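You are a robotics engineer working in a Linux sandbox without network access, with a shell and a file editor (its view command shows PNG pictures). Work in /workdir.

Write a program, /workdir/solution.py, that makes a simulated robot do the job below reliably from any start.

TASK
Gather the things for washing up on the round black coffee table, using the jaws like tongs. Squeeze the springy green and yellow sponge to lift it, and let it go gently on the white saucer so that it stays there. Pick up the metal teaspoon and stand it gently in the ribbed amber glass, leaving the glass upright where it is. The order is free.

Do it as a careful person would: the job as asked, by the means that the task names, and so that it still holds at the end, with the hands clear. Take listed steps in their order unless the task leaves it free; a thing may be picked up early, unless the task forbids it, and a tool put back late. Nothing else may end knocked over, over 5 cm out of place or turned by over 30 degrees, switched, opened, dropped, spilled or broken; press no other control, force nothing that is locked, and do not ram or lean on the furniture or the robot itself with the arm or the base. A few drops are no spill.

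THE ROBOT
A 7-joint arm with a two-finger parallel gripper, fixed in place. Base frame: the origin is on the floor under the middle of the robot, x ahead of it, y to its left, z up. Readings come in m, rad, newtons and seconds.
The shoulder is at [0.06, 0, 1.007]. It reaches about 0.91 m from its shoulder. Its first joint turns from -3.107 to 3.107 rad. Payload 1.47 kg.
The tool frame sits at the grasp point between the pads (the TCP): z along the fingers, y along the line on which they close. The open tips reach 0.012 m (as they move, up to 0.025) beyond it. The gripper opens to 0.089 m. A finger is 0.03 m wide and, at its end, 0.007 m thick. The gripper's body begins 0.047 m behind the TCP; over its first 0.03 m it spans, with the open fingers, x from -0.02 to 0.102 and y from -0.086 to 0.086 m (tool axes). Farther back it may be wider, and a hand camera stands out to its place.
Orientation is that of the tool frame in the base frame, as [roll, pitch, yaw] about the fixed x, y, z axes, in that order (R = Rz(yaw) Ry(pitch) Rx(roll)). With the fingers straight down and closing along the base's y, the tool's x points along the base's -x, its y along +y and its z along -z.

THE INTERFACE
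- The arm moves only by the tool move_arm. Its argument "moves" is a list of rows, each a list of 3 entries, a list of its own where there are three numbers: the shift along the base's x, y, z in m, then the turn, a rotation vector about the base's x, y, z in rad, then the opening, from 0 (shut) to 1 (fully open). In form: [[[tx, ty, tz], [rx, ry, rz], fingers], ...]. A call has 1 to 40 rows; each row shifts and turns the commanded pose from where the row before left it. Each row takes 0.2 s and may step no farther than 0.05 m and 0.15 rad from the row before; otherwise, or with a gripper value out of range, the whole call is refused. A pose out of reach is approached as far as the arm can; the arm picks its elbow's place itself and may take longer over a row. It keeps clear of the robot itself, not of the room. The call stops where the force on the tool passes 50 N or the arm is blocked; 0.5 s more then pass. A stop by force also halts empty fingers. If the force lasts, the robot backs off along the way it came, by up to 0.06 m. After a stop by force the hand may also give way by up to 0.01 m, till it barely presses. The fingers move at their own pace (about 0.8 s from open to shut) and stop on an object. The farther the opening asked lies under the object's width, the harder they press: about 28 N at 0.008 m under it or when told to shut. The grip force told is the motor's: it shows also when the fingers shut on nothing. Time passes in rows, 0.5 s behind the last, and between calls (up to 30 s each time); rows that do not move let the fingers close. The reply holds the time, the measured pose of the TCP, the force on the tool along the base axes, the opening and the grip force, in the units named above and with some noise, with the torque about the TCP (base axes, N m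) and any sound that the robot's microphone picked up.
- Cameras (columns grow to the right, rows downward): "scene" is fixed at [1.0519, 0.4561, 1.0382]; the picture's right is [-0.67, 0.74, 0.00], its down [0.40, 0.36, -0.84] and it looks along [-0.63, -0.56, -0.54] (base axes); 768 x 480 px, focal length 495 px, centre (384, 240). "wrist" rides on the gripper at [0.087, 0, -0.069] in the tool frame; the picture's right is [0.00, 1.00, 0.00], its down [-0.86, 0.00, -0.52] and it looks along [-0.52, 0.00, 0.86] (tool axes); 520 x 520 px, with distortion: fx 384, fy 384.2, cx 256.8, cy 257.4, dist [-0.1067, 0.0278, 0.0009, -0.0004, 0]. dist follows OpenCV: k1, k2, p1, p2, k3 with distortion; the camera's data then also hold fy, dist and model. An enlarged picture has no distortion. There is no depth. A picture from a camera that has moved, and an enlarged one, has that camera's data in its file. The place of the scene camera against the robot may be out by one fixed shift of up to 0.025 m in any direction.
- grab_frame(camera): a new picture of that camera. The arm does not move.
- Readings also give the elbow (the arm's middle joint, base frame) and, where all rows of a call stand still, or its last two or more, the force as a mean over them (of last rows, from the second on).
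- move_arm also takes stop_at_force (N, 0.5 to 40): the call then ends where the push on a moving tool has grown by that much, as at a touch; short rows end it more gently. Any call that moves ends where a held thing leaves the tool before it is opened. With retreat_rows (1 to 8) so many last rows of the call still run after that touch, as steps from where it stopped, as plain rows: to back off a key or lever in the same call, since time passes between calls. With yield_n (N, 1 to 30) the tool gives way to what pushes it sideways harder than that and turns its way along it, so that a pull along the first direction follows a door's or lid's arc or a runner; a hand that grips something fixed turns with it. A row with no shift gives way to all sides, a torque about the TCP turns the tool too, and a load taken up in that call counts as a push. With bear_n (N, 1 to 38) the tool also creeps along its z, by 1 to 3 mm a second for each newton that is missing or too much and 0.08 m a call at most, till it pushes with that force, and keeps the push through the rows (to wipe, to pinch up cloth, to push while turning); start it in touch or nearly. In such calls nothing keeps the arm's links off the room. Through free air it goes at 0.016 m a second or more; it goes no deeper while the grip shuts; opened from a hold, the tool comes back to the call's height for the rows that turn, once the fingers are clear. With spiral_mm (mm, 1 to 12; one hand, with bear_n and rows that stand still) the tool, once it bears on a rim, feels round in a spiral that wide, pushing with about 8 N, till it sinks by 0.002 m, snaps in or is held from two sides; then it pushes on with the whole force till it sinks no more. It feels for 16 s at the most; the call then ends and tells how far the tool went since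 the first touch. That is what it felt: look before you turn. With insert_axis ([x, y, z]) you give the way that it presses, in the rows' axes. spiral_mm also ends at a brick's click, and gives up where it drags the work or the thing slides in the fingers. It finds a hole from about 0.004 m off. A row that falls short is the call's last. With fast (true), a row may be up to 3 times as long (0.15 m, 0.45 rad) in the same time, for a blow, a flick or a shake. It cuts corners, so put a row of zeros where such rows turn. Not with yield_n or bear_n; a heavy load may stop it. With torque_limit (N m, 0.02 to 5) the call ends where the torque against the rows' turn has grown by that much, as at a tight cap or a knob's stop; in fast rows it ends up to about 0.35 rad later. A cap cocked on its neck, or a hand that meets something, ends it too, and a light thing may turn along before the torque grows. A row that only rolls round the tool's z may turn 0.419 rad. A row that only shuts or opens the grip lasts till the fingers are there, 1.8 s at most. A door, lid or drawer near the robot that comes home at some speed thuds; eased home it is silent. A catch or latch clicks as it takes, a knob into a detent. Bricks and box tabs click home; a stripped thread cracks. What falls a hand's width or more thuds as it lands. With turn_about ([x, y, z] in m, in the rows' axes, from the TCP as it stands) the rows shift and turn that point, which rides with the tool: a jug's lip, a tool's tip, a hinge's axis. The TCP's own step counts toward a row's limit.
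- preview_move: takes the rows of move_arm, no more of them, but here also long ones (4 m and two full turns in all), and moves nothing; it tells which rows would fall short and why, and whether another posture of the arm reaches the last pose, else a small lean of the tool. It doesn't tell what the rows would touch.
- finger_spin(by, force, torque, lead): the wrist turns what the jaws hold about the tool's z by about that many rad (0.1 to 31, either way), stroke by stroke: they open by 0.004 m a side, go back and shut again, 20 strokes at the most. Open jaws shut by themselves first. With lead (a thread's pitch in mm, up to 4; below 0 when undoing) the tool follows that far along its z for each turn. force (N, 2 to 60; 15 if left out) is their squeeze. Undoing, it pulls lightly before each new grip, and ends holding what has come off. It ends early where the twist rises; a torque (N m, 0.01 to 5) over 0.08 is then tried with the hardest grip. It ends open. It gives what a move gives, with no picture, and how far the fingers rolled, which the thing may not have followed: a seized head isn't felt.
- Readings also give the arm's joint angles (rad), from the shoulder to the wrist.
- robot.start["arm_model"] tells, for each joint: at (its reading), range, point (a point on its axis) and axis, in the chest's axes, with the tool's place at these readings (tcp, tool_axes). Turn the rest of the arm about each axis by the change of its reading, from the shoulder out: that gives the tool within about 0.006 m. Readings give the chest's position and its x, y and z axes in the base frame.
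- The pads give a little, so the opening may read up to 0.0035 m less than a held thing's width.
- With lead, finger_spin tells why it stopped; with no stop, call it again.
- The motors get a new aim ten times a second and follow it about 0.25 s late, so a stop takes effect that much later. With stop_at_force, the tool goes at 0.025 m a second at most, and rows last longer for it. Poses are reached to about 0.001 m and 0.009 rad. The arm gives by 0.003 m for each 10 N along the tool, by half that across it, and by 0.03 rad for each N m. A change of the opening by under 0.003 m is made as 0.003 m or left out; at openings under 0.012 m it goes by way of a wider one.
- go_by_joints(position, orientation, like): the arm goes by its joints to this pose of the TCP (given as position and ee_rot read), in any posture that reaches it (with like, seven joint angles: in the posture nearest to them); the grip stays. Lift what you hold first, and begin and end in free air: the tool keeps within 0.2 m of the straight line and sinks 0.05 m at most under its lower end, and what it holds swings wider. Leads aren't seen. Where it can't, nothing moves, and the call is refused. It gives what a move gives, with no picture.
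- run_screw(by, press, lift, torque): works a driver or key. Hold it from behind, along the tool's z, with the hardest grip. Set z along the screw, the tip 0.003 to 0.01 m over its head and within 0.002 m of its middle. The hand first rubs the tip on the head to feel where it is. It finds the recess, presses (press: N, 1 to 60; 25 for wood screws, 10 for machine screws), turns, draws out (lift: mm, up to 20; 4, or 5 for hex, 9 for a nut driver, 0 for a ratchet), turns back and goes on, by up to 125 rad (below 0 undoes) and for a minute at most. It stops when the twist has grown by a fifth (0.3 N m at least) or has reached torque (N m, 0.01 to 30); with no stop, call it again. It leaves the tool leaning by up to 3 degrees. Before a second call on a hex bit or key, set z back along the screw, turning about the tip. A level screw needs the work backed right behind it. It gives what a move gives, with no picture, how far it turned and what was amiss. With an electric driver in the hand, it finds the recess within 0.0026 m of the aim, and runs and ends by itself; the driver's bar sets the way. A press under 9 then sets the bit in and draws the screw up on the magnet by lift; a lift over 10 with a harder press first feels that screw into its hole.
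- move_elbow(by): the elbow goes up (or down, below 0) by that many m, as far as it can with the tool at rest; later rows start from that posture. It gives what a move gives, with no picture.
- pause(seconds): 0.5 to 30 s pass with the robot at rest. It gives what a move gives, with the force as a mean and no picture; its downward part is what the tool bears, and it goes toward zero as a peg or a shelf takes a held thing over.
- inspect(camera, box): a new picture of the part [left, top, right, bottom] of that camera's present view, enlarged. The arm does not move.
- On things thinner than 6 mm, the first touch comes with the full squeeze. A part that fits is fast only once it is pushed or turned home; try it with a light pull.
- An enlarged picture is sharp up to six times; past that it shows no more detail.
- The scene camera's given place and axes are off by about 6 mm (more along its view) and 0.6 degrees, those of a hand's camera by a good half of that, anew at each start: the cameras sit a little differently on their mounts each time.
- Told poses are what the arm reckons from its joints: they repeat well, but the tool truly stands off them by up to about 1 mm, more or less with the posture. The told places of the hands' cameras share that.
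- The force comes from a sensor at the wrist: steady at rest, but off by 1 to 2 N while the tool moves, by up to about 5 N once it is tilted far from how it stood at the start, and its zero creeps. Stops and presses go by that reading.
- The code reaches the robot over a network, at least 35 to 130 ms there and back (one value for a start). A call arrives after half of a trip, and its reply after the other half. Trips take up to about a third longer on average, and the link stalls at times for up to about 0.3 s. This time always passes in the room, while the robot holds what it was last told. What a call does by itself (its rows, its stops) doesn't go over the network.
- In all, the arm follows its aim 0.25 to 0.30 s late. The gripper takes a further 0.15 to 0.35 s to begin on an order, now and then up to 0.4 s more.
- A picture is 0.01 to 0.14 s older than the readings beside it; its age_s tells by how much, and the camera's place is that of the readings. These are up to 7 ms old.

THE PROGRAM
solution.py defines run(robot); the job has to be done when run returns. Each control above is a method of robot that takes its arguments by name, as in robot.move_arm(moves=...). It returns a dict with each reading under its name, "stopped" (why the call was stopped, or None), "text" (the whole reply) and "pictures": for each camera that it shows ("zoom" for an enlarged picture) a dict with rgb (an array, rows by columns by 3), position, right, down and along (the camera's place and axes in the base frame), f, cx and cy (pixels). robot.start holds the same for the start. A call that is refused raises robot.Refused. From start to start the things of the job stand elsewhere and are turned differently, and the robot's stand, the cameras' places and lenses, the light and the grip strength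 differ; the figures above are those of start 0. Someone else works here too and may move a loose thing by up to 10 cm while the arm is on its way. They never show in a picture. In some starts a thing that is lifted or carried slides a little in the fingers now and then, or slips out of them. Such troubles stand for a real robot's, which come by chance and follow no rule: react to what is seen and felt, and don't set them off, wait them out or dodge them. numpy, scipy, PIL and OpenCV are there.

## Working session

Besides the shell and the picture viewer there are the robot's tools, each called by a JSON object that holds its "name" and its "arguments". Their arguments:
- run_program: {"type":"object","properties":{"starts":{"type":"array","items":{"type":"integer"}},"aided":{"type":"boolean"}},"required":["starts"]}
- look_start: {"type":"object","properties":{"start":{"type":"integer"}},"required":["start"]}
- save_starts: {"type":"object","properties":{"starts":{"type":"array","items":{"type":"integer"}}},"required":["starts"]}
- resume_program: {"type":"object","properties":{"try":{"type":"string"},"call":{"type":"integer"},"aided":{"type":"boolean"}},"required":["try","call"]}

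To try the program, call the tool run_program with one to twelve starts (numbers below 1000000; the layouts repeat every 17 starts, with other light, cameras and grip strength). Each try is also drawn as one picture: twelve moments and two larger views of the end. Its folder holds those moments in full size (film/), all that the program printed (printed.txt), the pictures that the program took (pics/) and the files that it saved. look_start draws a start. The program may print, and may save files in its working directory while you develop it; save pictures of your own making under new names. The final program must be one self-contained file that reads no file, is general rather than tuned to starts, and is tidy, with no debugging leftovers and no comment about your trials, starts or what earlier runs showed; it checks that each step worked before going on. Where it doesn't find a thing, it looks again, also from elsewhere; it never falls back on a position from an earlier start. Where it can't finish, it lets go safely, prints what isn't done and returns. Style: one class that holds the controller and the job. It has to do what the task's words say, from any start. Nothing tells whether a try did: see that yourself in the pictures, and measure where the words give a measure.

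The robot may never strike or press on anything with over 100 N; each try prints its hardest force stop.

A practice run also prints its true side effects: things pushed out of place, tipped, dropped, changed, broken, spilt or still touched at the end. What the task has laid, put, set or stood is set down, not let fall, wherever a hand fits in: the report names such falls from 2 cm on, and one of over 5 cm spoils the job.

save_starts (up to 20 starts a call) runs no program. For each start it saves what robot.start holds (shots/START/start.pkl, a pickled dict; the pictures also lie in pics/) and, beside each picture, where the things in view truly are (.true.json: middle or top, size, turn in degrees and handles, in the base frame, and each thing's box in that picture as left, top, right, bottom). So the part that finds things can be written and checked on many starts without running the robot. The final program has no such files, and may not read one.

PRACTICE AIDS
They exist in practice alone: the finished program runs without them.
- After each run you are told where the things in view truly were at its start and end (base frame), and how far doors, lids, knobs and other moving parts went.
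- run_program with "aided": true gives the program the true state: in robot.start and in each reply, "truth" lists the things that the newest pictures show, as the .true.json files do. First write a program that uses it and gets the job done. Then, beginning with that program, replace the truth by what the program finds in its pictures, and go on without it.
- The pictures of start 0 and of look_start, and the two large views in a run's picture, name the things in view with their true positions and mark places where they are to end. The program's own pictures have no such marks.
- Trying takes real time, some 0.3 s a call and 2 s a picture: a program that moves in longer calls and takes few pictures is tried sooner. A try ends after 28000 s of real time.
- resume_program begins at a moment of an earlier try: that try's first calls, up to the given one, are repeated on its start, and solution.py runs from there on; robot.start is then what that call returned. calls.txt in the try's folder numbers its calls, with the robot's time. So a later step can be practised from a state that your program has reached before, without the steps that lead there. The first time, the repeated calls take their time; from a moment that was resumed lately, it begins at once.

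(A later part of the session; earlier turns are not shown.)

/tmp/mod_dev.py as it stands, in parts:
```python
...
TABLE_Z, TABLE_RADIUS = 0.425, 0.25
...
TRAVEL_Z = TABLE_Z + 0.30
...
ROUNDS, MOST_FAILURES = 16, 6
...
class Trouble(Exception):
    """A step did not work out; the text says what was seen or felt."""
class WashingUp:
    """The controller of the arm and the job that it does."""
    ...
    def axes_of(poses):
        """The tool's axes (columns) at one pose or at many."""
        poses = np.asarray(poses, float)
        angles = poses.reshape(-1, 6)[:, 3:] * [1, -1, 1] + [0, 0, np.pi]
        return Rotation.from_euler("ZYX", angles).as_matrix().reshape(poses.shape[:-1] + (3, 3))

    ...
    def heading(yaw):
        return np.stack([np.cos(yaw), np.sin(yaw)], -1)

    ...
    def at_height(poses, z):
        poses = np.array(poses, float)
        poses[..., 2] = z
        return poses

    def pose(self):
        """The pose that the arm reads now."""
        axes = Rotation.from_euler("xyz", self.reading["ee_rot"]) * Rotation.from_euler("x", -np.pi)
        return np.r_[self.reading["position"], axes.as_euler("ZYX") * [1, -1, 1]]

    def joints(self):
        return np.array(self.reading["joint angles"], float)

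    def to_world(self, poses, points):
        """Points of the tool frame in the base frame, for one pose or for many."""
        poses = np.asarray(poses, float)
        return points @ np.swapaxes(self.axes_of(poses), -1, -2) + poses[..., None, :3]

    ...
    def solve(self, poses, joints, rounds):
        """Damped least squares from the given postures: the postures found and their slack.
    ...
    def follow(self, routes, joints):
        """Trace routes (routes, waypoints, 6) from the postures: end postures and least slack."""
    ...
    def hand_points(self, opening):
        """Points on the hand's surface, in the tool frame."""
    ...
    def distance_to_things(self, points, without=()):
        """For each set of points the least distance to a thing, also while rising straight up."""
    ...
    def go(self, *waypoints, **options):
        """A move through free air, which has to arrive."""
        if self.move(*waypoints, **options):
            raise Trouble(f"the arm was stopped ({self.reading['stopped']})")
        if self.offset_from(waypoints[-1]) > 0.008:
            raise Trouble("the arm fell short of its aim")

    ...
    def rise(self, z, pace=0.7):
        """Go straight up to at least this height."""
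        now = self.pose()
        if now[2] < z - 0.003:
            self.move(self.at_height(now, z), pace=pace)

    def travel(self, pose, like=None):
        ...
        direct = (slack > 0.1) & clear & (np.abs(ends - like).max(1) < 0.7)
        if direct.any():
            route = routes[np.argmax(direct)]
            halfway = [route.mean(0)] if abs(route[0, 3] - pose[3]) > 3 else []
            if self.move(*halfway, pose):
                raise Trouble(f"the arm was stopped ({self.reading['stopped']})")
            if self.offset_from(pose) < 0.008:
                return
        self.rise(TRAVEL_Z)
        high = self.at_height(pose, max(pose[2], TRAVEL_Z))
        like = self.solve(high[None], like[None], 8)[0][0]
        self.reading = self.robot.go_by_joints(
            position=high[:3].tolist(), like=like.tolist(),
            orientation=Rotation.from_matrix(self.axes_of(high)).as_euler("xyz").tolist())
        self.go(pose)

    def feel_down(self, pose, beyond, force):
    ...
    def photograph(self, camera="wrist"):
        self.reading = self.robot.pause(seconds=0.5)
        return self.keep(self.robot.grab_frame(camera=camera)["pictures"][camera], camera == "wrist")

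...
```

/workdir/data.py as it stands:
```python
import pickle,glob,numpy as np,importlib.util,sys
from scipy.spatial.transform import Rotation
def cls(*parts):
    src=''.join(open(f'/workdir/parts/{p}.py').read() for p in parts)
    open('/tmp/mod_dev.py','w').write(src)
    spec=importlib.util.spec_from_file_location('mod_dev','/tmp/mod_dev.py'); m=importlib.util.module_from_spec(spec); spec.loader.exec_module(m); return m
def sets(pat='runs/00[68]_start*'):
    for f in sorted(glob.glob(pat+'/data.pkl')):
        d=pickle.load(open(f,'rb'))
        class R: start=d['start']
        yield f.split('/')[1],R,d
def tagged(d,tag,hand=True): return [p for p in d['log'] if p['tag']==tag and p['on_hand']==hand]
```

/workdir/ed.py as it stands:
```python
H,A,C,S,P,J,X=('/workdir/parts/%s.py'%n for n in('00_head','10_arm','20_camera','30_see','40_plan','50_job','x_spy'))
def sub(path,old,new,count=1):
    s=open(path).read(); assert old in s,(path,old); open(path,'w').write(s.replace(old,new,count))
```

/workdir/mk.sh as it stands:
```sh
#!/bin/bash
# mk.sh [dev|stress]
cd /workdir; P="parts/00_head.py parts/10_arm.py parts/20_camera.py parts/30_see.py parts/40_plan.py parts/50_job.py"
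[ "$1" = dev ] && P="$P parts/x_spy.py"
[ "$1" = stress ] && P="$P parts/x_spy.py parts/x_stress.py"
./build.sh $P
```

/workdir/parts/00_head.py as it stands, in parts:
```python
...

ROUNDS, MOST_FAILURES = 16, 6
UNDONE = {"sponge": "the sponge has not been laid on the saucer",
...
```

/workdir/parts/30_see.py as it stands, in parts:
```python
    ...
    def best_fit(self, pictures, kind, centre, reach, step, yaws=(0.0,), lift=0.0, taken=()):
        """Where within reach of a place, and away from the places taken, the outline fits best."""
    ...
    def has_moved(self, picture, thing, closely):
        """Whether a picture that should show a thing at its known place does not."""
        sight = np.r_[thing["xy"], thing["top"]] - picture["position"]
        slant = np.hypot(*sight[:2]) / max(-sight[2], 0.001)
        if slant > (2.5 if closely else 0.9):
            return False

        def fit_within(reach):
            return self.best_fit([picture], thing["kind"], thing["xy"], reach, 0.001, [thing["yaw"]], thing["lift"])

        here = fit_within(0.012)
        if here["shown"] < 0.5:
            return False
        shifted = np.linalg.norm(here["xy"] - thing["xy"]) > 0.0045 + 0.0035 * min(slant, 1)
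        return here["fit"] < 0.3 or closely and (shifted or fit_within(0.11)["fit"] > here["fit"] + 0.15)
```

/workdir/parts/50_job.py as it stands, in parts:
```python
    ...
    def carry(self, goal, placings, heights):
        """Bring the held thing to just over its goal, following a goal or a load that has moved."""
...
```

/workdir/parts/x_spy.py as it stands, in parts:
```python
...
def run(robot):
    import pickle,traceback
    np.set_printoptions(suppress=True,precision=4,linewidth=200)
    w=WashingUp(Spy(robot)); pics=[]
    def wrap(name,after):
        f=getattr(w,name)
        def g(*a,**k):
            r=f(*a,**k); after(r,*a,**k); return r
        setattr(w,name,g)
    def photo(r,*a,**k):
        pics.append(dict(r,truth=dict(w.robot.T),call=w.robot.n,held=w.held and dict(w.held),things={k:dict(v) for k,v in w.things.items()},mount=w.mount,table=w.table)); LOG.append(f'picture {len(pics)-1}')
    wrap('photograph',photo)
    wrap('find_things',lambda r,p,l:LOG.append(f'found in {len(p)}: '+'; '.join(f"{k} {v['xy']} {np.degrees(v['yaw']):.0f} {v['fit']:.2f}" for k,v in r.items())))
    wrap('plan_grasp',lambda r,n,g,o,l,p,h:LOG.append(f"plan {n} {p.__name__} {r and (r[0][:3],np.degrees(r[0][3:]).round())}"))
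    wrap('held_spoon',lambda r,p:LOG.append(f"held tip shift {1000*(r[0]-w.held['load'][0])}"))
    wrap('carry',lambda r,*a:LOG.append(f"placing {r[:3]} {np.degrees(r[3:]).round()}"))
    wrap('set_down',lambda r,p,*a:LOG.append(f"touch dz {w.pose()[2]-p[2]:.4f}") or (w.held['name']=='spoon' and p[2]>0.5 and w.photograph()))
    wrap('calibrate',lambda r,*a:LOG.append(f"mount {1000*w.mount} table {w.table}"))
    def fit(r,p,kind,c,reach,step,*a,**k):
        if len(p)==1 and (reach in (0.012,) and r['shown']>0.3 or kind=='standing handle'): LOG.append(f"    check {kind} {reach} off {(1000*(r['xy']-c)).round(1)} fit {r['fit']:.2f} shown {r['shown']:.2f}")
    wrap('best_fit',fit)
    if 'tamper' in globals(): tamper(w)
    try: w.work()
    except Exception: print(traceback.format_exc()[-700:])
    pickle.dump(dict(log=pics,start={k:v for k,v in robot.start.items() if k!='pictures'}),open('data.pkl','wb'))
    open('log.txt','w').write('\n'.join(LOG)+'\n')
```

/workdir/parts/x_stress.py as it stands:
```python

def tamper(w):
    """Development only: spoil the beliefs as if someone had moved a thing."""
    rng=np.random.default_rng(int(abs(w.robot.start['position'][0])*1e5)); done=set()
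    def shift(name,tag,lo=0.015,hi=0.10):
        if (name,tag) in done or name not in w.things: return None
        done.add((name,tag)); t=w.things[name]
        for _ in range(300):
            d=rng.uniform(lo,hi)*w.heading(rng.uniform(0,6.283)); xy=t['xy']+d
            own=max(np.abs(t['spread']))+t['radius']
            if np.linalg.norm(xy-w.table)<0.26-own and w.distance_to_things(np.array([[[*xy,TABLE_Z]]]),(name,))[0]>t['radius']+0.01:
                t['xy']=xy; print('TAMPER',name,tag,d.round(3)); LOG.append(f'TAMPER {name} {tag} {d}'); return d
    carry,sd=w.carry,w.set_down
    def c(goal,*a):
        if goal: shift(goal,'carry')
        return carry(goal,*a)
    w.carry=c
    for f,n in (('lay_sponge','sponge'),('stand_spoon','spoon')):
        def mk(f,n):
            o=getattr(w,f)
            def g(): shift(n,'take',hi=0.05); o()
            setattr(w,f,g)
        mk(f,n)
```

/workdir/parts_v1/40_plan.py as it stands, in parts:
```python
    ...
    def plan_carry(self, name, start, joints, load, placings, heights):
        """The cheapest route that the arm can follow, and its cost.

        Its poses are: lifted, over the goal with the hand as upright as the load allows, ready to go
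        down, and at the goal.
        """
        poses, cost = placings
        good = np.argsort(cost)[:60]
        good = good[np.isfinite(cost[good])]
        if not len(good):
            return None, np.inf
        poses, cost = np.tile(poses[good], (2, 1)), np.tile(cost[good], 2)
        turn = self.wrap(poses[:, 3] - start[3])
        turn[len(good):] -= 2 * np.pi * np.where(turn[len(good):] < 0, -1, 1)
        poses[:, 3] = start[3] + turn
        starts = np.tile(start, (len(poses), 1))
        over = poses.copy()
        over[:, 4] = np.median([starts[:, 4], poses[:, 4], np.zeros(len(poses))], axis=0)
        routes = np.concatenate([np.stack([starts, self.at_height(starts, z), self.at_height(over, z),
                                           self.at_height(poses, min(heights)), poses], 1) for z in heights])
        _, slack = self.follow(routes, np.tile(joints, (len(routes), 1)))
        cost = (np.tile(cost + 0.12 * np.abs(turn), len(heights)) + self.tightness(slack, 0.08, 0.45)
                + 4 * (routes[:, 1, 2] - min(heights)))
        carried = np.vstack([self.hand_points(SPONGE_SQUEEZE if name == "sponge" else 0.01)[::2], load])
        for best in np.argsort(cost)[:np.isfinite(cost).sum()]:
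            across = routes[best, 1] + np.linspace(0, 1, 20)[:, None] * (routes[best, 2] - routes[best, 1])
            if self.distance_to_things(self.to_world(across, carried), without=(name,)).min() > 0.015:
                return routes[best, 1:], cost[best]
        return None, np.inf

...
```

```bash
cd /workdir && python3 - <<'E'
from ed import *
sub(P,'''            if self.distance_to_things(self.to_world(across, carried), without=(name,)).min() > 0.015:
''','''            swept = self.to_world(across, carried)
            if min(self.distance_to_things(swept, without=(name,)).min(), swept[..., 2].min() - TABLE_Z) > 0.015:
''')
sub(H,'ROUNDS, MOST_FAILURES = 16, 6','ROUNDS, MOST_FAILURES = 26, 10')
sub('/workdir/parts/x_stress.py','''        if goal: shift(goal,'carry')
        return carry(goal,*a)
''','''        late=goal=='amber glass' and (goal,'late') not in done
        if goal and not late and 'late' not in [t for n,t in done if n==goal]: shift(goal,'carry')
        if not goal: shift('paper cup','carry',0.04)
        p=carry(goal,*a)
        if late:
            done.add((goal,'late'))
            for _ in range(600):
                d=rng.uniform(0.08,0.16)*w.heading(rng.uniform(0,6.283)); q=p+np.r_[d,0,0,0,0]
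                pts=w.to_world(q,np.vstack([w.hand_points(0.01),w.held['load']]))
                if w.distance_to_things(pts,('spoon',))>0.02 and np.linalg.norm(q[:2]-w.table)<0.2 and w.follow(np.array([[w.pose()*[1,1,1,0,1,1]+[0,0,0,p[3],0,0],w.at_height(q,0.7),q]]),w.joints()[None])[1][0]>0.15:
                    print('TAMPER late',d); w.go(w.at_height(q,w.pose()[2])); w.things[goal]['xy']=w.things[goal]['xy']+d; return q
        return p
''')
sub('/workdir/parts/x_stress.py',"def g(): shift(n,'take',hi=0.05); o()","def g(): o()")
sub(X,""" or (w.held['name']=='spoon' and p[2]>0.5 and w.photograph()))""",")")
E
./mk.sh stress
```

```text
1144 solution.py
```

{"name": "run_program", "arguments": {"starts": [119,120,121,122,123,124,125,126], "aided": true}}

```text
start 119: the program ran to its end; ended at 347 s after 179 calls; force stops 0; side effects: none; picture: runs/012_start119/film.png
truly, at the start (base frame, m): sponge middle [0.698, 0.165, 0.441]; saucer middle [0.512, 0.074, 0.435], turned 45.0 degrees; teaspoon middle [0.653, -0.039, 0.432], turned 135.0 degrees; used amber glass middle [0.605, -0.218, 0.486], turned -144.0 degrees
truly, at the end (base frame, m): sponge middle [0.511, 0.074, 0.452]; saucer middle [0.512, 0.074, 0.435], turned 45.0 degrees; teaspoon middle [0.604, -0.202, 0.501], turned -93.0 degrees; used amber glass middle [0.605, -0.218, 0.486], turned -144.0 degrees; used clear glass middle [0.506, -0.081, 0.484], turned 45.0 degrees; used paper cup middle [0.773, -0.036, 0.464], turned 165.0 degrees; used smoked glass middle [0.776, 0.066, 0.486], turned 45.0 degrees; round coffee table middle [0.641, -0.027, 0.212], turned 45.0 degrees
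TAMPER saucer carry [0.026 0.045]
The saucer does not show where it was.
TAMPER paper cup carry [-0.043  0.002]
TAMPER late [0.0737 0.1225]
Nothing is felt under the spoon; looking at its place again.
The amber glass does not show where it was.
The sponge is in its place.
The spoon is in its place.

start 120: the program ran to its end; ended at 402 s after 214 calls; force stops 0; side effects: none; picture: runs/012_start120/film.png
truly, at the start (base frame, m): sponge middle [0.44, 0.387, 0.441]; saucer middle [0.314, 0.45, 0.435], turned 45.0 degrees; teaspoon middle [0.462, 0.155, 0.432], turned 37.0 degrees; used amber glass middle [0.398, 0.218, 0.486], turned -126.0 degrees; used clear glass middle [0.308, 0.295, 0.484], turned 45.0 degrees
truly, at the end (base frame, m): sponge middle [0.314, 0.448, 0.452]; saucer middle [0.314, 0.45, 0.435], turned 45.0 degrees; teaspoon middle [0.385, 0.233, 0.503], turned -52.0 degrees; used amber glass middle [0.398, 0.218, 0.486], turned -126.0 degrees; used clear glass middle [0.308, 0.295, 0.484], turned 45.0 degrees; used paper cup middle [0.575, 0.341, 0.464], turned 165.0 degrees; used smoked glass middle [0.578, 0.442, 0.486], turned 45.0 degrees; round coffee table middle [0.443, 0.349, 0.212], turned 45.0 degrees
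TAMPER saucer carry [0.057 0.059]
The saucer does not show where it was.
TAMPER paper cup carry [-0.091 -0.008]
Trouble: there is no safe way to bring the spoon to its place.
TAMPER late [0.0982 0.0504]
Nothing is felt under the spoon; looking at its place again.
The amber glass does not show where it was.
The sponge is in its place.
The spoon is in its place.

start 121: the program ran to its end; ended at 335 s after 178 calls; force stops 0; side effects: none; picture: runs/012_start121/film.png
truly, at the start (base frame, m): sponge middle [0.57, 0.048, 0.441]; saucer middle [0.686, 0.133, 0.435], turned -135.0 degrees; teaspoon middle [0.537, 0.216, 0.432], turned 56.0 degrees; used amber glass middle [0.578, 0.369, 0.486], turned 55.0 degrees
truly, at the end (base frame, m): sponge middle [0.685, 0.132, 0.452]; saucer middle [0.686, 0.133, 0.435], turned -135.0 degrees; teaspoon middle [0.575, 0.385, 0.502], turned -82.0 degrees; used amber glass middle [0.578, 0.369, 0.486], turned 55.0 degrees; used clear glass middle [0.691, 0.288, 0.484], turned -135.0 degrees; used paper cup middle [0.424, 0.243, 0.464], turned -15.0 degrees; used smoked glass middle [0.421, 0.141, 0.486], turned -135.0 degrees; round coffee table middle [0.556, 0.234, 0.212], turned -135.0 degrees
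TAMPER saucer carry [-0.005 -0.015]
The saucer does not show where it was.
TAMPER paper cup carry [0.01  0.091]
TAMPER late [-0.0496 -0.1166]
Nothing is felt under the spoon; looking at its place again.
The amber glass does not show where it was.
The sponge is in its place.
The spoon is in its place.

start 122: the program ran to its end; ended at 408 s after 217 calls; force stops 0; side effects: none; picture: runs/012_start122/film.png
truly, at the start (base frame, m): sponge middle [0.471, 0.218, 0.441]; saucer middle [0.625, 0.285, 0.435], turned -135.0 degrees; teaspoon middle [0.484, 0.399, 0.432], turned -45.0 degrees; used amber glass middle [0.481, 0.538, 0.486], turned -39.0 degrees
truly, at the end (base frame, m): sponge middle [0.626, 0.286, 0.452]; saucer middle [0.625, 0.285, 0.435], turned -135.0 degrees; teaspoon middle [0.477, 0.562, 0.504], turned -69.0 degrees; used amber glass middle [0.481, 0.538, 0.486], turned -39.0 degrees; used clear glass middle [0.631, 0.44, 0.484], turned -135.0 degrees; used paper cup middle [0.364, 0.395, 0.464], turned -15.0 degrees; used smoked glass middle [0.361, 0.293, 0.486], turned -135.0 degrees; round coffee table middle [0.496, 0.386, 0.212], turned -135.0 degrees
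TAMPER saucer carry [-0.006  0.027]
The saucer does not show where it was.
Trouble: it found no way there; nothing moved.
TAMPER paper cup carry [-0.053  0.026]
TAMPER late [-0.0291 -0.0951]
Nothing is felt under the spoon; looking at its place again.
The amber glass does not show where it was.
The sponge is in its place.
The spoon is in its place.

start 123: the program ran to its end; ended at 355 s after 185 calls; force stops 0; side effects: none; picture: runs/012_start123/film.png
truly, at the start (base frame, m): sponge middle [0.503, 0.061, 0.441]; saucer middle [0.635, 0.154, 0.435], turned -135.0 degrees; teaspoon middle [0.506, 0.295, 0.432], turned 132.0 degrees; used amber glass middle [0.505, 0.444, 0.486], turned -123.0 degrees; used smoked glass middle [0.371, 0.162, 0.486], turned -135.0 degrees; used paper cup middle [0.374, 0.263, 0.464], turned -15.0 degrees
truly, at the end (base frame, m): sponge middle [0.636, 0.156, 0.452]; saucer middle [0.635, 0.154, 0.435], turned -135.0 degrees; teaspoon middle [0.52, 0.435, 0.502], turned 143.0 degrees; used amber glass middle [0.505, 0.444, 0.486], turned -123.0 degrees; used clear glass middle [0.641, 0.309, 0.484], turned -135.0 degrees; used paper cup middle [0.374, 0.263, 0.464], turned -15.0 degrees; used smoked glass middle [0.371, 0.162, 0.486], turned -135.0 degrees
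TAMPER saucer carry [0.019 0.03 ]
The saucer does not show where it was.
TAMPER late [-0.1293 -0.0398]
Nothing is felt under the spoon; looking at its place again.
The sponge is in its place.
The spoon is in its place.

start 124: the program ran to its end; ended at 306 s after 161 calls; force stops 0; side effects: none; picture: runs/012_start124/film.png
truly, at the start (base frame, m): sponge middle [0.548, 0.009, 0.441]; saucer middle [0.698, 0.066, 0.435], turned -45.0 degrees; teaspoon middle [0.511, 0.237, 0.432], turned 130.0 degrees; used amber glass middle [0.559, 0.361, 0.486], turned -82.0 degrees; used clear glass middle [0.71, 0.236, 0.484], turned -135.0 degrees; used paper cup middle [0.442, 0.191, 0.464], turned -15.0 degrees; used smoked glass middle [0.439, 0.089, 0.486], turned -135.0 degrees
truly, at the end (base frame, m): sponge middle [0.698, 0.068, 0.452]; saucer middle [0.698, 0.066, 0.435], turned -45.0 degrees; teaspoon middle [0.554, 0.378, 0.502], turned -70.0 degrees; used amber glass middle [0.559, 0.361, 0.486], turned -82.0 degrees; used clear glass middle [0.71, 0.236, 0.484], turned -135.0 degrees; used paper cup middle [0.442, 0.191, 0.464], turned -15.0 degrees; used smoked glass middle [0.439, 0.089, 0.486], turned -135.0 degrees
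TAMPER saucer carry [0.009 0.02 ]
Trouble: there is no safe way to bring the sponge to its place.
TAMPER late [-0.0685 -0.1196]
Nothing is felt under the spoon; looking at its place again.
The amber glass does not show where it was.
The sponge is in its place.
The spoon is in its place.

start 125: the program ran to its end; ended at 374 s after 185 calls; force stops 0; side effects: none; picture: runs/012_start125/film.png
truly, at the start (base frame, m): sponge middle [0.53, 0.338, 0.441]; saucer middle [0.351, 0.267, 0.435], turned 45.0 degrees; teaspoon middle [0.493, 0.154, 0.432], turned 135.0 degrees; used amber glass middle [0.476, 0.026, 0.486], turned -43.0 degrees; used clear glass middle [0.345, 0.112, 0.484], turned 45.0 degrees
truly, at the end (base frame, m): sponge middle [0.351, 0.266, 0.452]; saucer middle [0.351, 0.267, 0.435], turned 45.0 degrees; teaspoon middle [0.469, 0.045, 0.503], turned -70.0 degrees; used amber glass middle [0.476, 0.026, 0.486], turned -43.0 degrees; used clear glass middle [0.345, 0.112, 0.484], turned 45.0 degrees; used paper cup middle [0.613, 0.157, 0.464], turned 165.0 degrees; used smoked glass middle [0.616, 0.259, 0.486], turned 45.0 degrees; round coffee table middle [0.48, 0.166, 0.212], turned 45.0 degrees
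TAMPER saucer carry [0.036 0.008]
The saucer does not show where it was.
TAMPER paper cup carry [0.07  0.007]
TAMPER late [ 0.0918 -0.0118]
Nothing is felt under the spoon; looking at its place again.
The amber glass does not show where it was.
The sponge is in its place.
The spoon is in its place.

start 126: the program ran to its end; ended at 513 s after 261 calls; force stops 0; side effects: none; picture: runs/012_start126/film.png
truly, at the start (base frame, m): sponge middle [0.438, 0.535, 0.441]; saucer middle [0.32, 0.444, 0.435], turned 45.0 degrees; teaspoon middle [0.357, 0.218, 0.432], turned -137.0 degrees; used amber glass middle [0.511, 0.174, 0.486], turned 147.0 degrees
truly, at the end (base frame, m): sponge middle [0.322, 0.442, 0.452]; saucer middle [0.32, 0.444, 0.435], turned 45.0 degrees; teaspoon middle [0.517, 0.189, 0.501], turned -109.0 degrees; used amber glass middle [0.511, 0.174, 0.486], turned 147.0 degrees; used paper cup middle [0.582, 0.334, 0.464], turned 165.0 degrees; used clear glass middle [0.314, 0.289, 0.484], turned 45.0 degrees; used smoked glass middle [0.585, 0.436, 0.486], turned 45.0 degrees; round coffee table middle [0.449, 0.343, 0.212], turned 45.0 degrees
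TAMPER saucer carry [-0.027 -0.01 ]
The saucer does not show where it was.
TAMPER paper cup carry [-0.075 -0.034]
TAMPER late [-0.087   0.1131]
Nothing is felt under the spoon; looking at its place again.
The sponge is in its place.
The spoon is in its place.
```

```bash
cd /workdir && for s in 123 126; do grep -n "^placing" runs/012_start$s/log.txt | head; n=$(grep -n "^touch dz -0.00[78]" runs/012_start$s/log.txt | head -1 | cut -d: -f1); sed -n "$((n-6)),$((n+36))p" runs/012_start$s/log.txt | cut -c1-200; echo ======; done
```

```text
75:placing [0.6367 0.1544 0.4653] [-58.   0.  -0.]
122:placing [0.5087 0.4439 0.5426] [140. -38.  -0.]
133:placing [0.3794 0.4041 0.5426] [140. -38.  -0.]
206:placing [0.5079 0.4458 0.5453] [140. -35.  -0.]
held tip shift [ 2.0264 -0.6287  1.3976]
placing [0.5087 0.4439 0.5426] [140. -38.  -0.]
  101 move_arm t 184.4 p [0.3792, 0.4035, 0.7001] F [0.3, -0.1, 0.7] w 0.0081 gf 27.8 
  102 move_arm t 190.7 p [0.379, 0.4041, 0.5626] F [0.3, 0.0, 0.6] w 0.0081 gf 28.3 
  103 pause t 191.8 p [0.379, 0.4042, 0.5629] F [0.4, 0.0, 0.3] w 0.0081 gf 27.9 
  104 move_arm t 199.4 p [0.3793, 0.4045, 0.5347] F [0.2, 0.4, 0.9] w 0.0081 gf 28.0 
touch dz -0.0079
  105 move_arm t 201.9 p [0.3793, 0.4039, 0.7001] F [0.3, 0.6, 0.6] w 0.0081 gf 28.5 
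  106 pause t 203.0 p [0.3793, 0.4041, 0.6999] F [0.3, 0.3, 0.7] w 0.0081 gf 27.3 
picture 24
    check ribbed glass 0.012 off [-7.8  2.8] fit 0.09 shown 0.47
held tip shift [ 2.1344 -0.1202  1.4701]
placing [0.3794 0.4041 0.5426] [140. -38.  -0.]
  108 move_arm t 209.8 p [0.3796, 0.4043, 0.5622] F [0.6, 0.5, 0.3] w 0.0081 gf 27.8 
  109 pause t 210.9 p [0.3795, 0.4042, 0.5623] F [0.3, 0.6, 0.5] w 0.0081 gf 28.1 
  110 move_arm t 218.3 p [0.3795, 0.404, 0.5349] F [0.6, 0.1, 0.3] w 0.0081 gf 27.3 
touch dz -0.0077
  111 move_arm t 219.9 p [0.3796, 0.404, 0.5349] F [0.5, 0.3, 0.5] w 0.0157 gf 0.1 
  112 move_arm t 221.4 p [0.3795, 0.4037, 0.5754] F [0.2, 0.1, 0.3] w 0.0157 gf 0.1 
  113 move_arm t 222.4 p [0.3796, 0.404, 0.6149] F [0.1, 0.3, 0.6] w 0.0157 gf 0.0 
  114 move_arm t 224.6 p [0.3796, 0.4044, 0.6149] F [0.4, 0.2, 0.8] w 0.0888 gf 0.1 
  115 move_arm t 228.1 p [0.4368, 0.2548, 0.8464] F [0.5, -0.1, 0.5] w 0.0888 gf 0.2 
  116 pause t 229.1 p [0.4372, 0.2547, 0.8463] F [0.2, -0.1, 0.7] w 0.0888 gf 0.0 
picture 25
  118 move_arm t 233.7 p [0.5433, 0.315, 0.846] F [0.2, 0.1, 1.0] w 0.0888 gf 0.0 
  119 pause t 234.7 p [0.5433, 0.3153, 0.8458] F [0.2, -0.2, 1.0] w 0.0888 gf 0.1 
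picture 26
  121 go_by_joints t 238.4 p [0.5428, 0.1931, 0.8462] F [0.6, 0.4, 0.5] w 0.0888 gf 0.0 
  122 move_arm t 239.2 p [0.5417, 0.1947, 0.8463] F [0.1, 0.5, 0.7] w 0.0888 gf 0.1 
  123 pause t 240.3 p [0.5418, 0.1946, 0.8463] F [0.0, 0.5, 0.6] w 0.0888 gf 0.0 
picture 27
found in 3: saucer [0.636  0.1543] 0 0.91; sponge [0.6357 0.1565] 123 0.90; clear glass [0.6439 0.31  ] 0 0.67; paper cup [0.3732 0.2669] 0 0.62; amber glass [0.5069 0.4466] 0 0.62; smoked glass [0.37
  125 move_arm t 243.7 p [0.4843, 0.4868, 0.6955] F [0.4, -0.1, 0.6] w 0.0888 gf 0.1 
  126 pause t 244.8 p [0.4839, 0.487, 0.6956] F [0.4, -0.3, 0.7] w 0.0888 gf 0.2 
picture 28
    check standing handle 0.005 off [ 3. -1.] fit -0.06 shown 1.00
  128 move_arm t 246.0 p [0.4839, 0.4873, 0.7255] F [0.2, 0.0, 0.3] w 0.0888 gf 0.0 
  129 go_by_joints t 251.0 p [0.4947, 0.4014, 0.7255] F [0.5, -0.5, 0.6] w 0.0888 gf 0.1 
  130 move_arm t 251.8 p [0.4938, 0.4018, 0.6968] F [-0.3, 0.1, 1.1] w 0.0888 gf 0.0 
  131 pause t 252.9 p [0.4945, 0.4009, 0.6957] F [0.2, 0.0, 0.6] w 0.0888 gf 0.0 
picture 29
    check standing handle 0.005 off [3.5 2.5] fit -0.04 shown 1.00
  133 move_arm t 255.3 p [0.4666, 0.4233, 0.6969] F [0.6, -0.2, 0.9] w 0.0888 gf 0.0 
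======
79:placing [0.3201 0.444  0.4675] [-50.   8.  -0.]
124:placing [0.4499 0.5247 0.4527] [ 0. 50.  0.]
173:placing [0.5096 0.1727 0.5449] [ -0. -36.  -0.]
184:placing [0.4226 0.2861 0.5449] [-10. -36.  -0.]
254:placing [0.4034 0.2281 0.4545] [75. 30.  1.]
302:placing [0.5119 0.1715 0.5486] [-110.  -30.   -0.]
    check ribbed glass 0.012 off [ 6.4 -8.2] fit 0.14 shown 0.45
held tip shift [ 2.8951  0.6888 -4.114 ]
placing [0.4226 0.2861 0.5449] [-10. -36.  -0.]
  148 move_arm t 288.2 p [0.4232, 0.2857, 0.5646] F [0.6, 0.0, -2.1] w 0.0079 gf 28.3 
  149 pause t 289.3 p [0.4231, 0.2858, 0.5649] F [0.7, 0.1, -2.0] w 0.0079 gf 28.0 
  150 move_arm t 296.7 p [0.4229, 0.2856, 0.5378] F [0.7, -0.2, -2.1] w 0.0079 gf 28.3 
touch dz -0.0071
  151 move_arm t 298.7 p [0.4229, 0.2856, 0.5378] F [0.6, -0.1, -1.8] w 0.0155 gf 0.1 
  152 move_arm t 300.1 p [0.4227, 0.286, 0.5782] F [0.6, -0.1, -1.4] w 0.0158 gf 0.0 
  153 move_arm t 301.1 p [0.4223, 0.2859, 0.614] F [0.7, 0.0, -1.9] w 0.0158 gf 0.1 
  154 move_arm t 303.1 p [0.4225, 0.2859, 0.6143] F [0.8, 0.0, -2.0] w 0.0888 gf 0.0 
  155 move_arm t 304.8 p [0.4236, 0.2852, 0.7251] F [0.8, 0.0, -1.7] w 0.0888 gf 0.1 
  156 go_by_joints t 309.4 p [0.3794, 0.3301, 0.8461] F [0.1, 0.0, -0.8] w 0.0888 gf 0.0 
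  157 move_arm t 310.2 p [0.3777, 0.3303, 0.846] F [0.3, 0.2, -0.9] w 0.0888 gf 0.1 
  158 pause t 311.2 p [0.3779, 0.3303, 0.8461] F [0.3, 0.1, -0.6] w 0.0888 gf 0.1 
picture 33
  160 move_arm t 315.9 p [0.4695, 0.4099, 0.8458] F [-0.1, -0.1, -0.2] w 0.0888 gf 0.0 
  161 pause t 316.9 p [0.4696, 0.4103, 0.8459] F [-0.1, 0.0, -0.2] w 0.0888 gf 0.1 
picture 34
  163 move_arm t 321.5 p [0.4944, 0.2921, 0.8456] F [-0.4, 0.0, -0.2] w 0.0888 gf 0.1 
  164 pause t 322.6 p [0.4944, 0.2919, 0.8458] F [-0.4, 0.2, -0.1] w 0.0888 gf 0.0 
picture 35
found in 3: saucer [0.3201 0.4431] 0 0.95; sponge [0.3221 0.4414] 129 0.88; clear glass [0.3144 0.2873] 0 0.76; paper cup [0.5828 0.3347] 0 0.59; amber glass [0.5108 0.1724] 0 0.68; smoked glass [0.58
  166 go_by_joints t 325.6 p [0.4795, 0.2069, 0.7246] F [-0.6, 0.1, 0.3] w 0.0888 gf 0.0 
  167 move_arm t 326.4 p [0.4799, 0.2085, 0.6967] F [-0.6, 0.4, 0.4] w 0.0888 gf 0.1 
  168 pause t 327.5 p [0.4797, 0.208, 0.6967] F [-0.7, 0.1, 0.3] w 0.0888 gf 0.1 
picture 36
    check standing handle 0.005 off [3.5 1. ] fit -0.01 shown 1.00
  170 move_arm t 328.9 p [0.4792, 0.2075, 0.7246] F [-0.6, 0.2, 0.3] w 0.0888 gf 0.1 
  171 go_by_joints t 334.8 p [0.5074, 0.1255, 0.7253] F [0.0, 0.0, -0.6] w 0.0888 gf 0.1 
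  172 move_arm t 335.6 p [0.5088, 0.1256, 0.6966] F [-0.1, -0.4, -0.3] w 0.0888 gf 0.2 
  173 pause t 336.7 p [0.5082, 0.1255, 0.6959] F [0.2, 0.2, -0.2] w 0.0888 gf 0.1 
picture 37
    check standing handle 0.005 off [3.1 0.6] fit 0.05 shown 1.00
  175 move_arm t 340.6 p [0.5579, 0.1694, 0.6963] F [0.2, 0.2, -1.4] w 0.0888 gf 0.1 
  176 pause t 341.6 p [0.5579, 0.1695, 0.6965] F [0.3, 0.1, -1.3] w 0.0888 gf 0.0 
picture 38
    check standing handle 0.005 off [-3.5 -1. ] fit 0.01 shown 1.00
  178 move_arm t 344.2 p [0.3779, 0.3302, 0.8452] F [0.1, 0.5, -0.8] w 0.0888 gf 0.1 
  179 pause t 345.3 p [0.3784, 0.3301, 0.8453] F [0.3, 0.2, -0.6] w 0.0888 gf 0.1 
picture 39
  181 move_arm t 349.8 p [0.4702, 0.4109, 0.8457] F [0.1, -0.1, -0.2] w 0.0888 gf 0.0 
  182 pause t 350.9 p [0.47, 0.4105, 0.8456] F [-0.1, 0.1, -0.4] w 0.0888 gf 0.0 
======
```

```bash
cd /workdir && sed -n '/TAMPER saucer/,$p' runs/012_start122/log.txt | cut -c1-150 | head -32; grep -n "go_by_joints" runs/012_start122/calls.txt | head -20
```

```text
TAMPER saucer carry [-0.0056  0.027 ]
  48 move_arm t 81.7 p [0.6054, 0.2975, 0.5] F [-0.2, 2.0, -1.1] w 0.05 gf 5.3 
  49 pause t 82.8 p [0.6054, 0.2976, 0.5004] F [0.0, 1.9, -1.1] w 0.05 gf 4.9 
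picture 12
    check saucer 0.012 off [ 1.2 -7.2] fit 0.18 shown 0.56
  51 move_arm t 85.4 p [0.605, 0.2976, 0.6995] F [0.1, 1.7, -1.1] w 0.05 gf 4.4 
  52 move_arm t 86.5 p [0.6053, 0.2978, 0.7251] F [-0.2, 2.2, -1.4] w 0.05 gf 4.9 
  53 pause t 87.8 p [0.6056, 0.2976, 0.725] F [-0.2, 2.3, -1.5] w 0.05 gf 5.0 
  54 go_by_joints t 89.2 p [0.4603, 0.2003, 0.7255] F [-0.1, 1.5, -1.6] w 0.05 gf 4.5 
  55 move_arm t 90.1 p [0.4608, 0.2008, 0.6996] F [-0.2, 1.9, -1.0] w 0.05 gf 5.0 
  56 move_arm t 100.8 p [0.462, 0.201, 0.4602] F [-0.5, 1.6, 1.1] w 0.0504 gf 5.6 stopped in row 23: the force on the tool changed by as much as was a
  57 move_arm t 103.2 p [0.4615, 0.2003, 0.4596] F [-0.1, 1.5, -1.2] w 0.078 gf 0.0 
  58 move_arm t 104.9 p [0.4611, 0.2001, 0.5005] F [-0.1, 1.6, -1.6] w 0.078 gf 0.0 
  59 move_arm t 106.5 p [0.4609, 0.2003, 0.6146] F [-0.3, 1.8, -1.2] w 0.078 gf 0.0 
  60 move_arm t 108.2 p [0.4611, 0.2006, 0.6145] F [-0.3, 1.7, -1.3] w 0.0888 gf 0.0 
  61 move_arm t 109.9 p [0.4605, 0.2011, 0.7248] F [-0.3, 1.9, -1.3] w 0.0888 gf 0.2 
  62 go_by_joints t 114.1 p [0.4306, 0.3729, 0.8456] F [0.2, -0.3, -0.8] w 0.0888 gf 0.0 
  63 move_arm t 115.0 p [0.4307, 0.3729, 0.8459] F [-0.1, -0.2, -0.6] w 0.0888 gf 0.0 
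  64 pause t 116.1 p [0.4307, 0.3729, 0.8458] F [0.1, 0.0, -0.5] w 0.0888 gf 0.1 
picture 13
  66 move_arm t 120.7 p [0.5224, 0.4522, 0.847] F [0.4, 0.6, -0.3] w 0.0888 gf 0.0 
  67 pause t 121.9 p [0.5217, 0.4529, 0.8468] F [0.4, 0.6, -0.5] w 0.0888 gf 0.0 
picture 14
  69 go_by_joints t 125.4 p [0.5459, 0.3337, 0.8456] F [0.4, 0.6, -0.3] w 0.0888 gf 0.1 
  70 move_arm t 126.3 p [0.5459, 0.3339, 0.8458] F [0.3, 0.5, -0.2] w 0.0888 gf 0.0 
  71 pause t 127.4 p [0.5459, 0.3339, 0.8457] F [0.2, 0.4, -0.2] w 0.0888 gf 0.1 
picture 15
found in 3: saucer [0.6267 0.2863] 0 0.88; sponge [0.4723 0.2193] 58 0.78; spoon [0.4856 0.4003] 316 0.58; clear glass [0.6342 0.4413] 0 0.68; paper c
plan spoon standing_placings None
plan spoon shifting_placings (array([0.4806, 0.4052, 0.4499]), array([-44.,  -0.,   0.]))
  73 move_arm t 131.6 p [0.546, 0.334, 0.8458] F [0.5, 0.6, -0.2] w 0.024 gf 0.2 
  74 move_arm t 133.9 p [0.4801, 0.4046, 0.6151] F [0.4, 0.1, -0.2] w 0.024 gf 0.1 
4:4 6.0 s go_by_joints
14:14 22.9 s go_by_joints
21:21 34.3 s go_by_joints
29:29 47.5 s go_by_joints
54:54 89.2 s go_by_joints
62:62 114.1 s go_by_joints
69:69 125.4 s go_by_joints
101:101 187.1 s go_by_joints
108:108 198.6 s go_by_joints
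113:113 210.2 s go_by_joints
145:145 276.2 s go_by_joints
163:163 317.8 s go_by_joints
170:170 329.1 s go_by_joints
174:174 336.1 s go_by_joints
180:180 344.0 s go_by_joints
202:202 387.4 s go_by_joints
209:209 398.8 s go_by_joints
213:213 406.0 s go_by_joints
```

```bash
cd /workdir && python3 - <<'E'
from ed import *
sub(S,'if here["shown"] < 0.5:','if here["shown"] < (0.25 if closely else 0.5):')
sub(A,'''        self.rise(TRAVEL_Z)
        high = self.at_height(pose, max(pose[2], TRAVEL_Z))
        like = self.solve(high[None], like[None], 8)[0][0]
        self.reading = self.robot.go_by_joints(
            position=high[:3].tolist(), like=like.tolist(),
            orientation=Rotation.from_matrix(self.axes_of(high)).as_euler("xyz").tolist())
        self.go(pose)
''','''        self.swing_over(pose, like)
        self.go(pose)

    def swing_over(self, pose, like):
        """Go by the joints to well above a pose, and higher up if the arm finds no way."""
        for z in TRAVEL_Z + np.array([0, 0.03, 0.06, 0.09]):
            self.rise(z)
            high = self.at_height(pose, max(pose[2], z))
            try:
                self.reading = self.robot.go_by_joints(
                    position=high[:3].tolist(), like=self.solve(high[None], like[None], 8)[0][0].tolist(),
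                    orientation=Rotation.from_matrix(self.axes_of(high)).as_euler("xyz").tolist())
                return
            except self.robot.Refused as refusal:
                print(f"A joint move was refused: {refusal}.")
        raise Trouble("the arm finds no way to a pose")
''')
E
cat > chk_goal.py <<'E'
import pickle,sys,glob,numpy as np
from data import *
np.set_printoptions(suppress=True,precision=1,linewidth=200)
m=cls('00_head','10_arm','20_camera','30_see','40_plan','50_job')
rows=[]
for pat in sys.argv[1:]:
  for n,R,d in sets(pat):
    w=m.WashingUp(R)
    for i,p in enumerate(d['log']):
        if not p['held'] or p['pose'][2]>0.71: continue
        goal='saucer' if p['held']['name']=='sponge' else 'amber glass'
        g=p['things'].get(goal)
        if not g or np.linalg.norm(p['pose'][:2]-g['xy'])>0.04: continue
        w.mount=p['mount']
        if len(w.mount)<7: continue
        t=p['truth'][goal if goal=='saucer' else 'used amber glass']['centre'][:2]
        sight=np.r_[g['xy'],g['top']]-p['position']; slant=np.hypot(*sight[:2])/-sight[2]
        h=w.best_fit([p],g['kind'],g['xy'],0.012,0.001); far=w.best_fit([p],g['kind'],g['xy'],0.11,0.001)
        rows.append((goal,np.linalg.norm(g['xy']-t)>0.008,h['shown'],f"{n} {i} {goal} true-off {1000*np.linalg.norm(g['xy']-t):.0f} pitch {np.degrees(p['pose'][4]):.0f} slant {slant:.2f} shown {h['shown']:.2f} fit {h['fit']:.2f} far {far['fit']:.2f} off {1000*np.linalg.norm(h['xy']-g['xy']):.1f} moved {w.has_moved(p,g,True)}"))
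for r in sorted(rows): print(r[3])
E
python3 chk_goal.py 'runs/011*' 'runs/012*'
```

```text
012_start123 23 amber glass true-off 3 pitch -37 slant 0.69 shown 0.47 fit 0.81 far 0.81 off 5.7 moved False
012_start126 31 amber glass true-off 2 pitch -36 slant 0.70 shown 0.52 fit 0.77 far 0.77 off 0.9 moved False
012_start122 26 amber glass true-off 4 pitch -36 slant 0.69 shown 0.53 fit 0.74 far 0.74 off 2.0 moved False
012_start122 32 amber glass true-off 4 pitch -35 slant 0.69 shown 0.55 fit 0.90 far 0.90 off 2.3 moved False
012_start123 37 amber glass true-off 4 pitch -35 slant 0.69 shown 0.56 fit 0.82 far 0.82 off 2.0 moved False
011_start113 42 amber glass true-off 1 pitch -30 slant 7.31 shown 0.58 fit 0.52 far 0.52 off 1.5 moved False
011_start115 52 amber glass true-off 1 pitch -30 slant 11.37 shown 0.58 fit 0.53 far 0.59 off 1.0 moved False
011_start118 37 amber glass true-off 2 pitch -30 slant 11.45 shown 0.58 fit 0.45 far 0.45 off 1.3 moved False
011_start116 43 amber glass true-off 2 pitch -30 slant 5.97 shown 0.59 fit 0.55 far 0.55 off 4.0 moved False
011_start117 60 amber glass true-off 2 pitch -30 slant 6.96 shown 0.59 fit 0.60 far 0.60 off 0.7 moved False
011_start114 43 amber glass true-off 1 pitch -21 slant 3.98 shown 0.61 fit 0.63 far 0.63 off 1.1 moved False
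011_start117 46 amber glass true-off 1 pitch -30 slant 0.66 shown 0.62 fit 0.81 far 0.81 off 4.5 moved False
012_start126 51 amber glass true-off 2 pitch -30 slant 0.66 shown 0.62 fit 0.68 far 0.68 off 0.6 moved False
011_start116 42 amber glass true-off 2 pitch -30 slant 0.65 shown 0.64 fit 0.75 far 0.75 off 1.2 moved False
012_start119 30 amber glass true-off 0 pitch -30 slant 0.66 shown 0.64 fit 0.62 far 0.62 off 2.4 moved False
012_start120 36 amber glass true-off 2 pitch -30 slant 0.65 shown 0.64 fit 0.71 far 0.71 off 2.5 moved False
012_start121 35 amber glass true-off 1 pitch -30 slant 0.66 shown 0.64 fit 0.63 far 0.63 off 5.7 moved False
012_start125 31 amber glass true-off 1 pitch -30 slant 0.65 shown 0.64 fit 0.69 far 0.69 off 0.8 moved False
012_start125 37 amber glass true-off 2 pitch -30 slant 0.66 shown 0.64 fit 0.76 far 0.76 off 1.4 moved False
011_start113 41 amber glass true-off 1 pitch -30 slant 0.66 shown 0.66 fit 0.77 far 0.77 off 0.7 moved False
011_start114 41 amber glass true-off 1 pitch -30 slant 0.66 shown 0.66 fit 0.95 far 0.95 off 1.0 moved False
011_start117 59 amber glass true-off 2 pitch -30 slant 0.65 shown 0.66 fit 0.61 far 0.61 off 1.8 moved False
012_start119 36 amber glass true-off 1 pitch -30 slant 0.66 shown 0.66 fit 0.68 far 0.68 off 0.9 moved False
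012_start124 18 amber glass true-off 3 pitch -30 slant 0.66 shown 0.66 fit 0.75 far 0.75 off 1.4 moved False
012_start124 24 amber glass true-off 2 pitch -30 slant 0.65 shown 0.66 fit 0.58 far 0.59 off 1.6 moved False
012_start120 42 amber glass true-off 2 pitch -30 slant 0.65 shown 0.67 fit 0.73 far 0.73 off 1.2 moved False
012_start121 29 amber glass true-off 1 pitch -31 slant 0.66 shown 0.67 fit 0.70 far 0.70 off 1.8 moved False
011_start115 51 amber glass true-off 1 pitch -30 slant 0.66 shown 0.69 fit 0.77 far 0.77 off 4.9 moved False
011_start118 36 amber glass true-off 2 pitch -31 slant 0.66 shown 0.69 fit 0.81 far 0.81 off 2.6 moved False
011_start114 42 amber glass true-off 1 pitch -21 slant 0.55 shown 0.83 fit 0.69 far 0.69 off 0.3 moved False
012_start119 29 amber glass true-off 0 pitch -0 slant 0.40 shown 0.92 fit 0.74 far 0.74 off 2.0 moved False
012_start120 35 amber glass true-off 2 pitch -0 slant 0.39 shown 0.92 fit 0.71 far 0.71 off 0.9 moved False
012_start122 31 amber glass true-off 4 pitch -0 slant 0.39 shown 0.92 fit 0.74 far 0.74 off 2.5 moved False
012_start124 17 amber glass true-off 3 pitch 0 slant 0.39 shown 0.92 fit 0.67 far 0.67 off 1.6 moved False
011_start113 40 amber glass true-off 1 pitch -0 slant 0.40 shown 0.94 fit 0.73 far 0.73 off 0.9 moved False
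011_start114 40 amber glass true-off 1 pitch -0 slant 0.39 shown 0.94 fit 0.80 far 0.80 off 0.6 moved False
011_start115 50 amber glass true-off 1 pitch 0 slant 0.39 shown 0.94 fit 0.71 far 0.71 off 8.9 moved True
011_start116 41 amber glass true-off 2 pitch -0 slant 0.40 shown 0.94 fit 0.65 far 0.65 off 1.6 moved False
011_start117 45 amber glass true-off 1 pitch 0 slant 0.40 shown 0.94 fit 0.77 far 0.77 off 0.6 moved False
011_start117 58 amber glass true-off 2 pitch -0 slant 0.40 shown 0.94 fit 0.68 far 0.68 off 2.5 moved False
011_start118 35 amber glass true-off 2 pitch 0 slant 0.39 shown 0.94 fit 0.84 far 0.84 off 2.8 moved False
012_start119 35 amber glass true-off 1 pitch -0 slant 0.40 shown 0.94 fit 0.75 far 0.75 off 1.1 moved False
012_start120 41 amber glass true-off 2 pitch 0 slant 0.39 shown 0.94 fit 0.67 far 0.67 off 0.9 moved False
012_start121 28 amber glass true-off 1 pitch 0 slant 0.39 shown 0.94 fit 0.70 far 0.70 off 1.1 moved False
012_start121 34 amber glass true-off 1 pitch -0 slant 0.40 shown 0.94 fit 0.66 far 0.66 off 0.4 moved False
012_start122 25 amber glass true-off 4 pitch 0 slant 0.38 shown 0.94 fit 0.77 far 0.77 off 2.0 moved False
012_start123 22 amber glass true-off 3 pitch -0 slant 0.38 shown 0.94 fit 0.67 far 0.67 off 2.0 moved False
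012_start124 23 amber glass true-off 2 pitch -0 slant 0.40 shown 0.94 fit 0.66 far 0.66 off 4.4 moved False
012_start125 30 amber glass true-off 1 pitch 0 slant 0.39 shown 0.94 fit 0.75 far 0.75 off 1.4 moved False
012_start125 36 amber glass true-off 2 pitch 0 slant 0.39 shown 0.94 fit 0.74 far 0.74 off 1.6 moved False
012_start126 30 amber glass true-off 2 pitch 0 slant 0.38 shown 0.94 fit 0.69 far 0.69 off 1.0 moved False
012_start126 50 amber glass true-off 2 pitch -0 slant 0.39 shown 0.94 fit 0.68 far 0.68 off 1.0 moved False
012_start123 36 amber glass true-off 4 pitch 0 slant 0.38 shown 0.95 fit 0.68 far 0.68 off 1.3 moved False
012_start126 32 amber glass true-off 141 pitch -35 slant 0.70 shown 0.45 fit 0.14 far 0.77 off 10.4 moved True
012_start123 24 amber glass true-off 133 pitch -37 slant 0.70 shown 0.47 fit 0.09 far 0.73 off 8.3 moved True
012_start122 27 amber glass true-off 96 pitch -35 slant 0.69 shown 0.52 fit 0.13 far 0.82 off 11.7 moved True
012_start120 37 amber glass true-off 109 pitch -30 slant 0.65 shown 0.55 fit 0.37 far 0.69 off 11.5 moved True
012_start125 32 amber glass true-off 92 pitch -30 slant 0.66 shown 0.56 fit 0.14 far 0.70 off 11.7 moved True
012_start124 19 amber glass true-off 135 pitch -30 slant 0.64 shown 0.59 fit -0.01 far 0.56 off 7.6 moved True
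012_start119 31 amber glass true-off 143 pitch -30 slant 0.66 shown 0.62 fit 0.21 far 0.45 off 10.3 moved True
012_start121 30 amber glass true-off 127 pitch -31 slant 0.65 shown 0.67 fit 0.15 far 0.55 off 10.0 moved True
011_start115 41 amber glass true-off 56 pitch -0 slant 0.40 shown 0.92 fit 0.15 far 0.77 off 10.6 moved True
011_start114 36 amber glass true-off 20 pitch -0 slant 0.40 shown 0.94 fit 0.26 far 0.78 off 9.7 moved True
011_start116 37 amber glass true-off 35 pitch 0 slant 0.39 shown 0.94 fit 0.17 far 0.83 off 10.9 moved True
011_start118 31 amber glass true-off 100 pitch -0 slant 0.39 shown 0.94 fit 0.23 far 0.87 off 9.0 moved True
011_start113 36 amber glass true-off 71 pitch 0 slant 0.39 shown 0.95 fit 0.21 far 0.68 off 10.0 moved True
011_start117 41 amber glass true-off 33 pitch -0 slant 0.40 shown 0.95 fit 0.05 far 0.75 off 11.2 moved True
011_start116 24 saucer true-off 1 pitch 25 slant 0.29 shown 0.58 fit 0.91 far 0.91 off 1.5 moved False
012_start119 16 saucer true-off 2 pitch -0 slant 0.72 shown 0.58 fit 0.97 far 0.97 off 0.8 moved False
012_start120 16 saucer true-off 2 pitch -6 slant 0.72 shown 0.58 fit 0.97 far 0.97 off 1.1 moved False
011_start117 24 saucer true-off 1 pitch 16 slant 0.42 shown 0.59 fit 0.89 far 0.89 off 0.4 moved False
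012_start125 16 saucer true-off 1 pitch -6 slant 0.43 shown 0.59 fit 0.98 far 0.98 off 0.7 moved False
011_start114 24 saucer true-off 1 pitch -16 slant 1.10 shown 0.61 fit 0.95 far 0.95 off 1.0 moved False
012_start119 17 saucer true-off 2 pitch -0 slant 0.83 shown 0.61 fit 0.96 far 0.96 off 0.8 moved False
012_start121 16 saucer true-off 1 pitch -6 slant 0.96 shown 0.61 fit 0.96 far 0.96 off 0.3 moved False
012_start122 39 saucer true-off 2 pitch 40 slant 0.01 shown 0.61 fit 0.88 far 0.88 off 1.1 moved False
012_start126 17 saucer true-off 1 pitch 8 slant 0.55 shown 0.61 fit 0.98 far 0.98 off 0.1 moved False
011_start115 24 saucer true-off 2 pitch 8 slant 0.57 shown 0.62 fit 0.98 far 0.98 off 0.6 moved False
012_start124 31 saucer true-off 1 pitch -0 slant 0.72 shown 0.62 fit 0.98 far 0.98 off 0.2 moved False
011_start113 24 saucer true-off 1 pitch 0 slant 0.71 shown 0.64 fit 0.98 far 0.98 off 0.8 moved False
011_start118 48 saucer true-off 1 pitch -16 slant 1.11 shown 0.64 fit 0.95 far 0.95 off 1.1 moved False
012_start120 17 saucer true-off 2 pitch -8 slant 0.88 shown 0.64 fit 0.96 far 0.96 off 0.8 moved False
012_start125 17 saucer true-off 1 pitch -16 slant 1.10 shown 0.64 fit 0.96 far 0.96 off 0.6 moved False
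012_start123 16 saucer true-off 1 pitch -0 slant 0.70 shown 0.66 fit 0.97 far 0.97 off 1.8 moved False
012_start126 16 saucer true-off 1 pitch 0 slant 0.60 shown 0.67 fit 0.98 far 0.98 off 0.2 moved False
011_start116 20 saucer true-off 38 pitch 24 slant 0.30 shown 0.55 fit 0.16 far 0.58 off 10.8 moved True
012_start122 12 saucer true-off 28 pitch 40 slant 0.01 shown 0.56 fit 0.18 far 0.88 off 7.3 moved True
012_start119 12 saucer true-off 52 pitch -0 slant 0.83 shown 0.58 fit 0.13 far 0.57 off 11.0 moved True
012_start121 12 saucer true-off 16 pitch -8 slant 1.00 shown 0.59 fit 0.48 far 0.96 off 11.4 moved True
011_start117 20 saucer true-off 38 pitch 16 slant 0.41 shown 0.61 fit 0.11 far 0.90 off 2.1 moved True
012_start120 12 saucer true-off 81 pitch -8 slant 0.88 shown 0.61 fit 0.06 far 0.35 off 10.8 moved True
011_start113 20 saucer true-off 32 pitch -0 slant 0.72 shown 0.62 fit 0.16 far 0.97 off 11.0 moved True
011_start114 20 saucer true-off 18 pitch -16 slant 1.10 shown 0.62 fit 0.14 far 0.93 off 11.3 moved True
011_start115 20 saucer true-off 33 pitch 8 slant 0.56 shown 0.64 fit 0.13 far 0.96 off 11.2 moved True
011_start118 44 saucer true-off 28 pitch -16 slant 1.10 shown 0.64 fit 0.16 far 0.96 off 10.9 moved True
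012_start126 12 saucer true-off 29 pitch 8 slant 0.56 shown 0.64 fit 0.08 far 0.90 off 10.7 moved True
012_start123 12 saucer true-off 36 pitch 0 slant 0.71 shown 0.66 fit 0.07 far 0.90 off 7.4 moved True
012_start125 12 saucer true-off 37 pitch -16 slant 1.12 shown 0.66 fit 0.12 far 0.92 off 11.4 moved True
```

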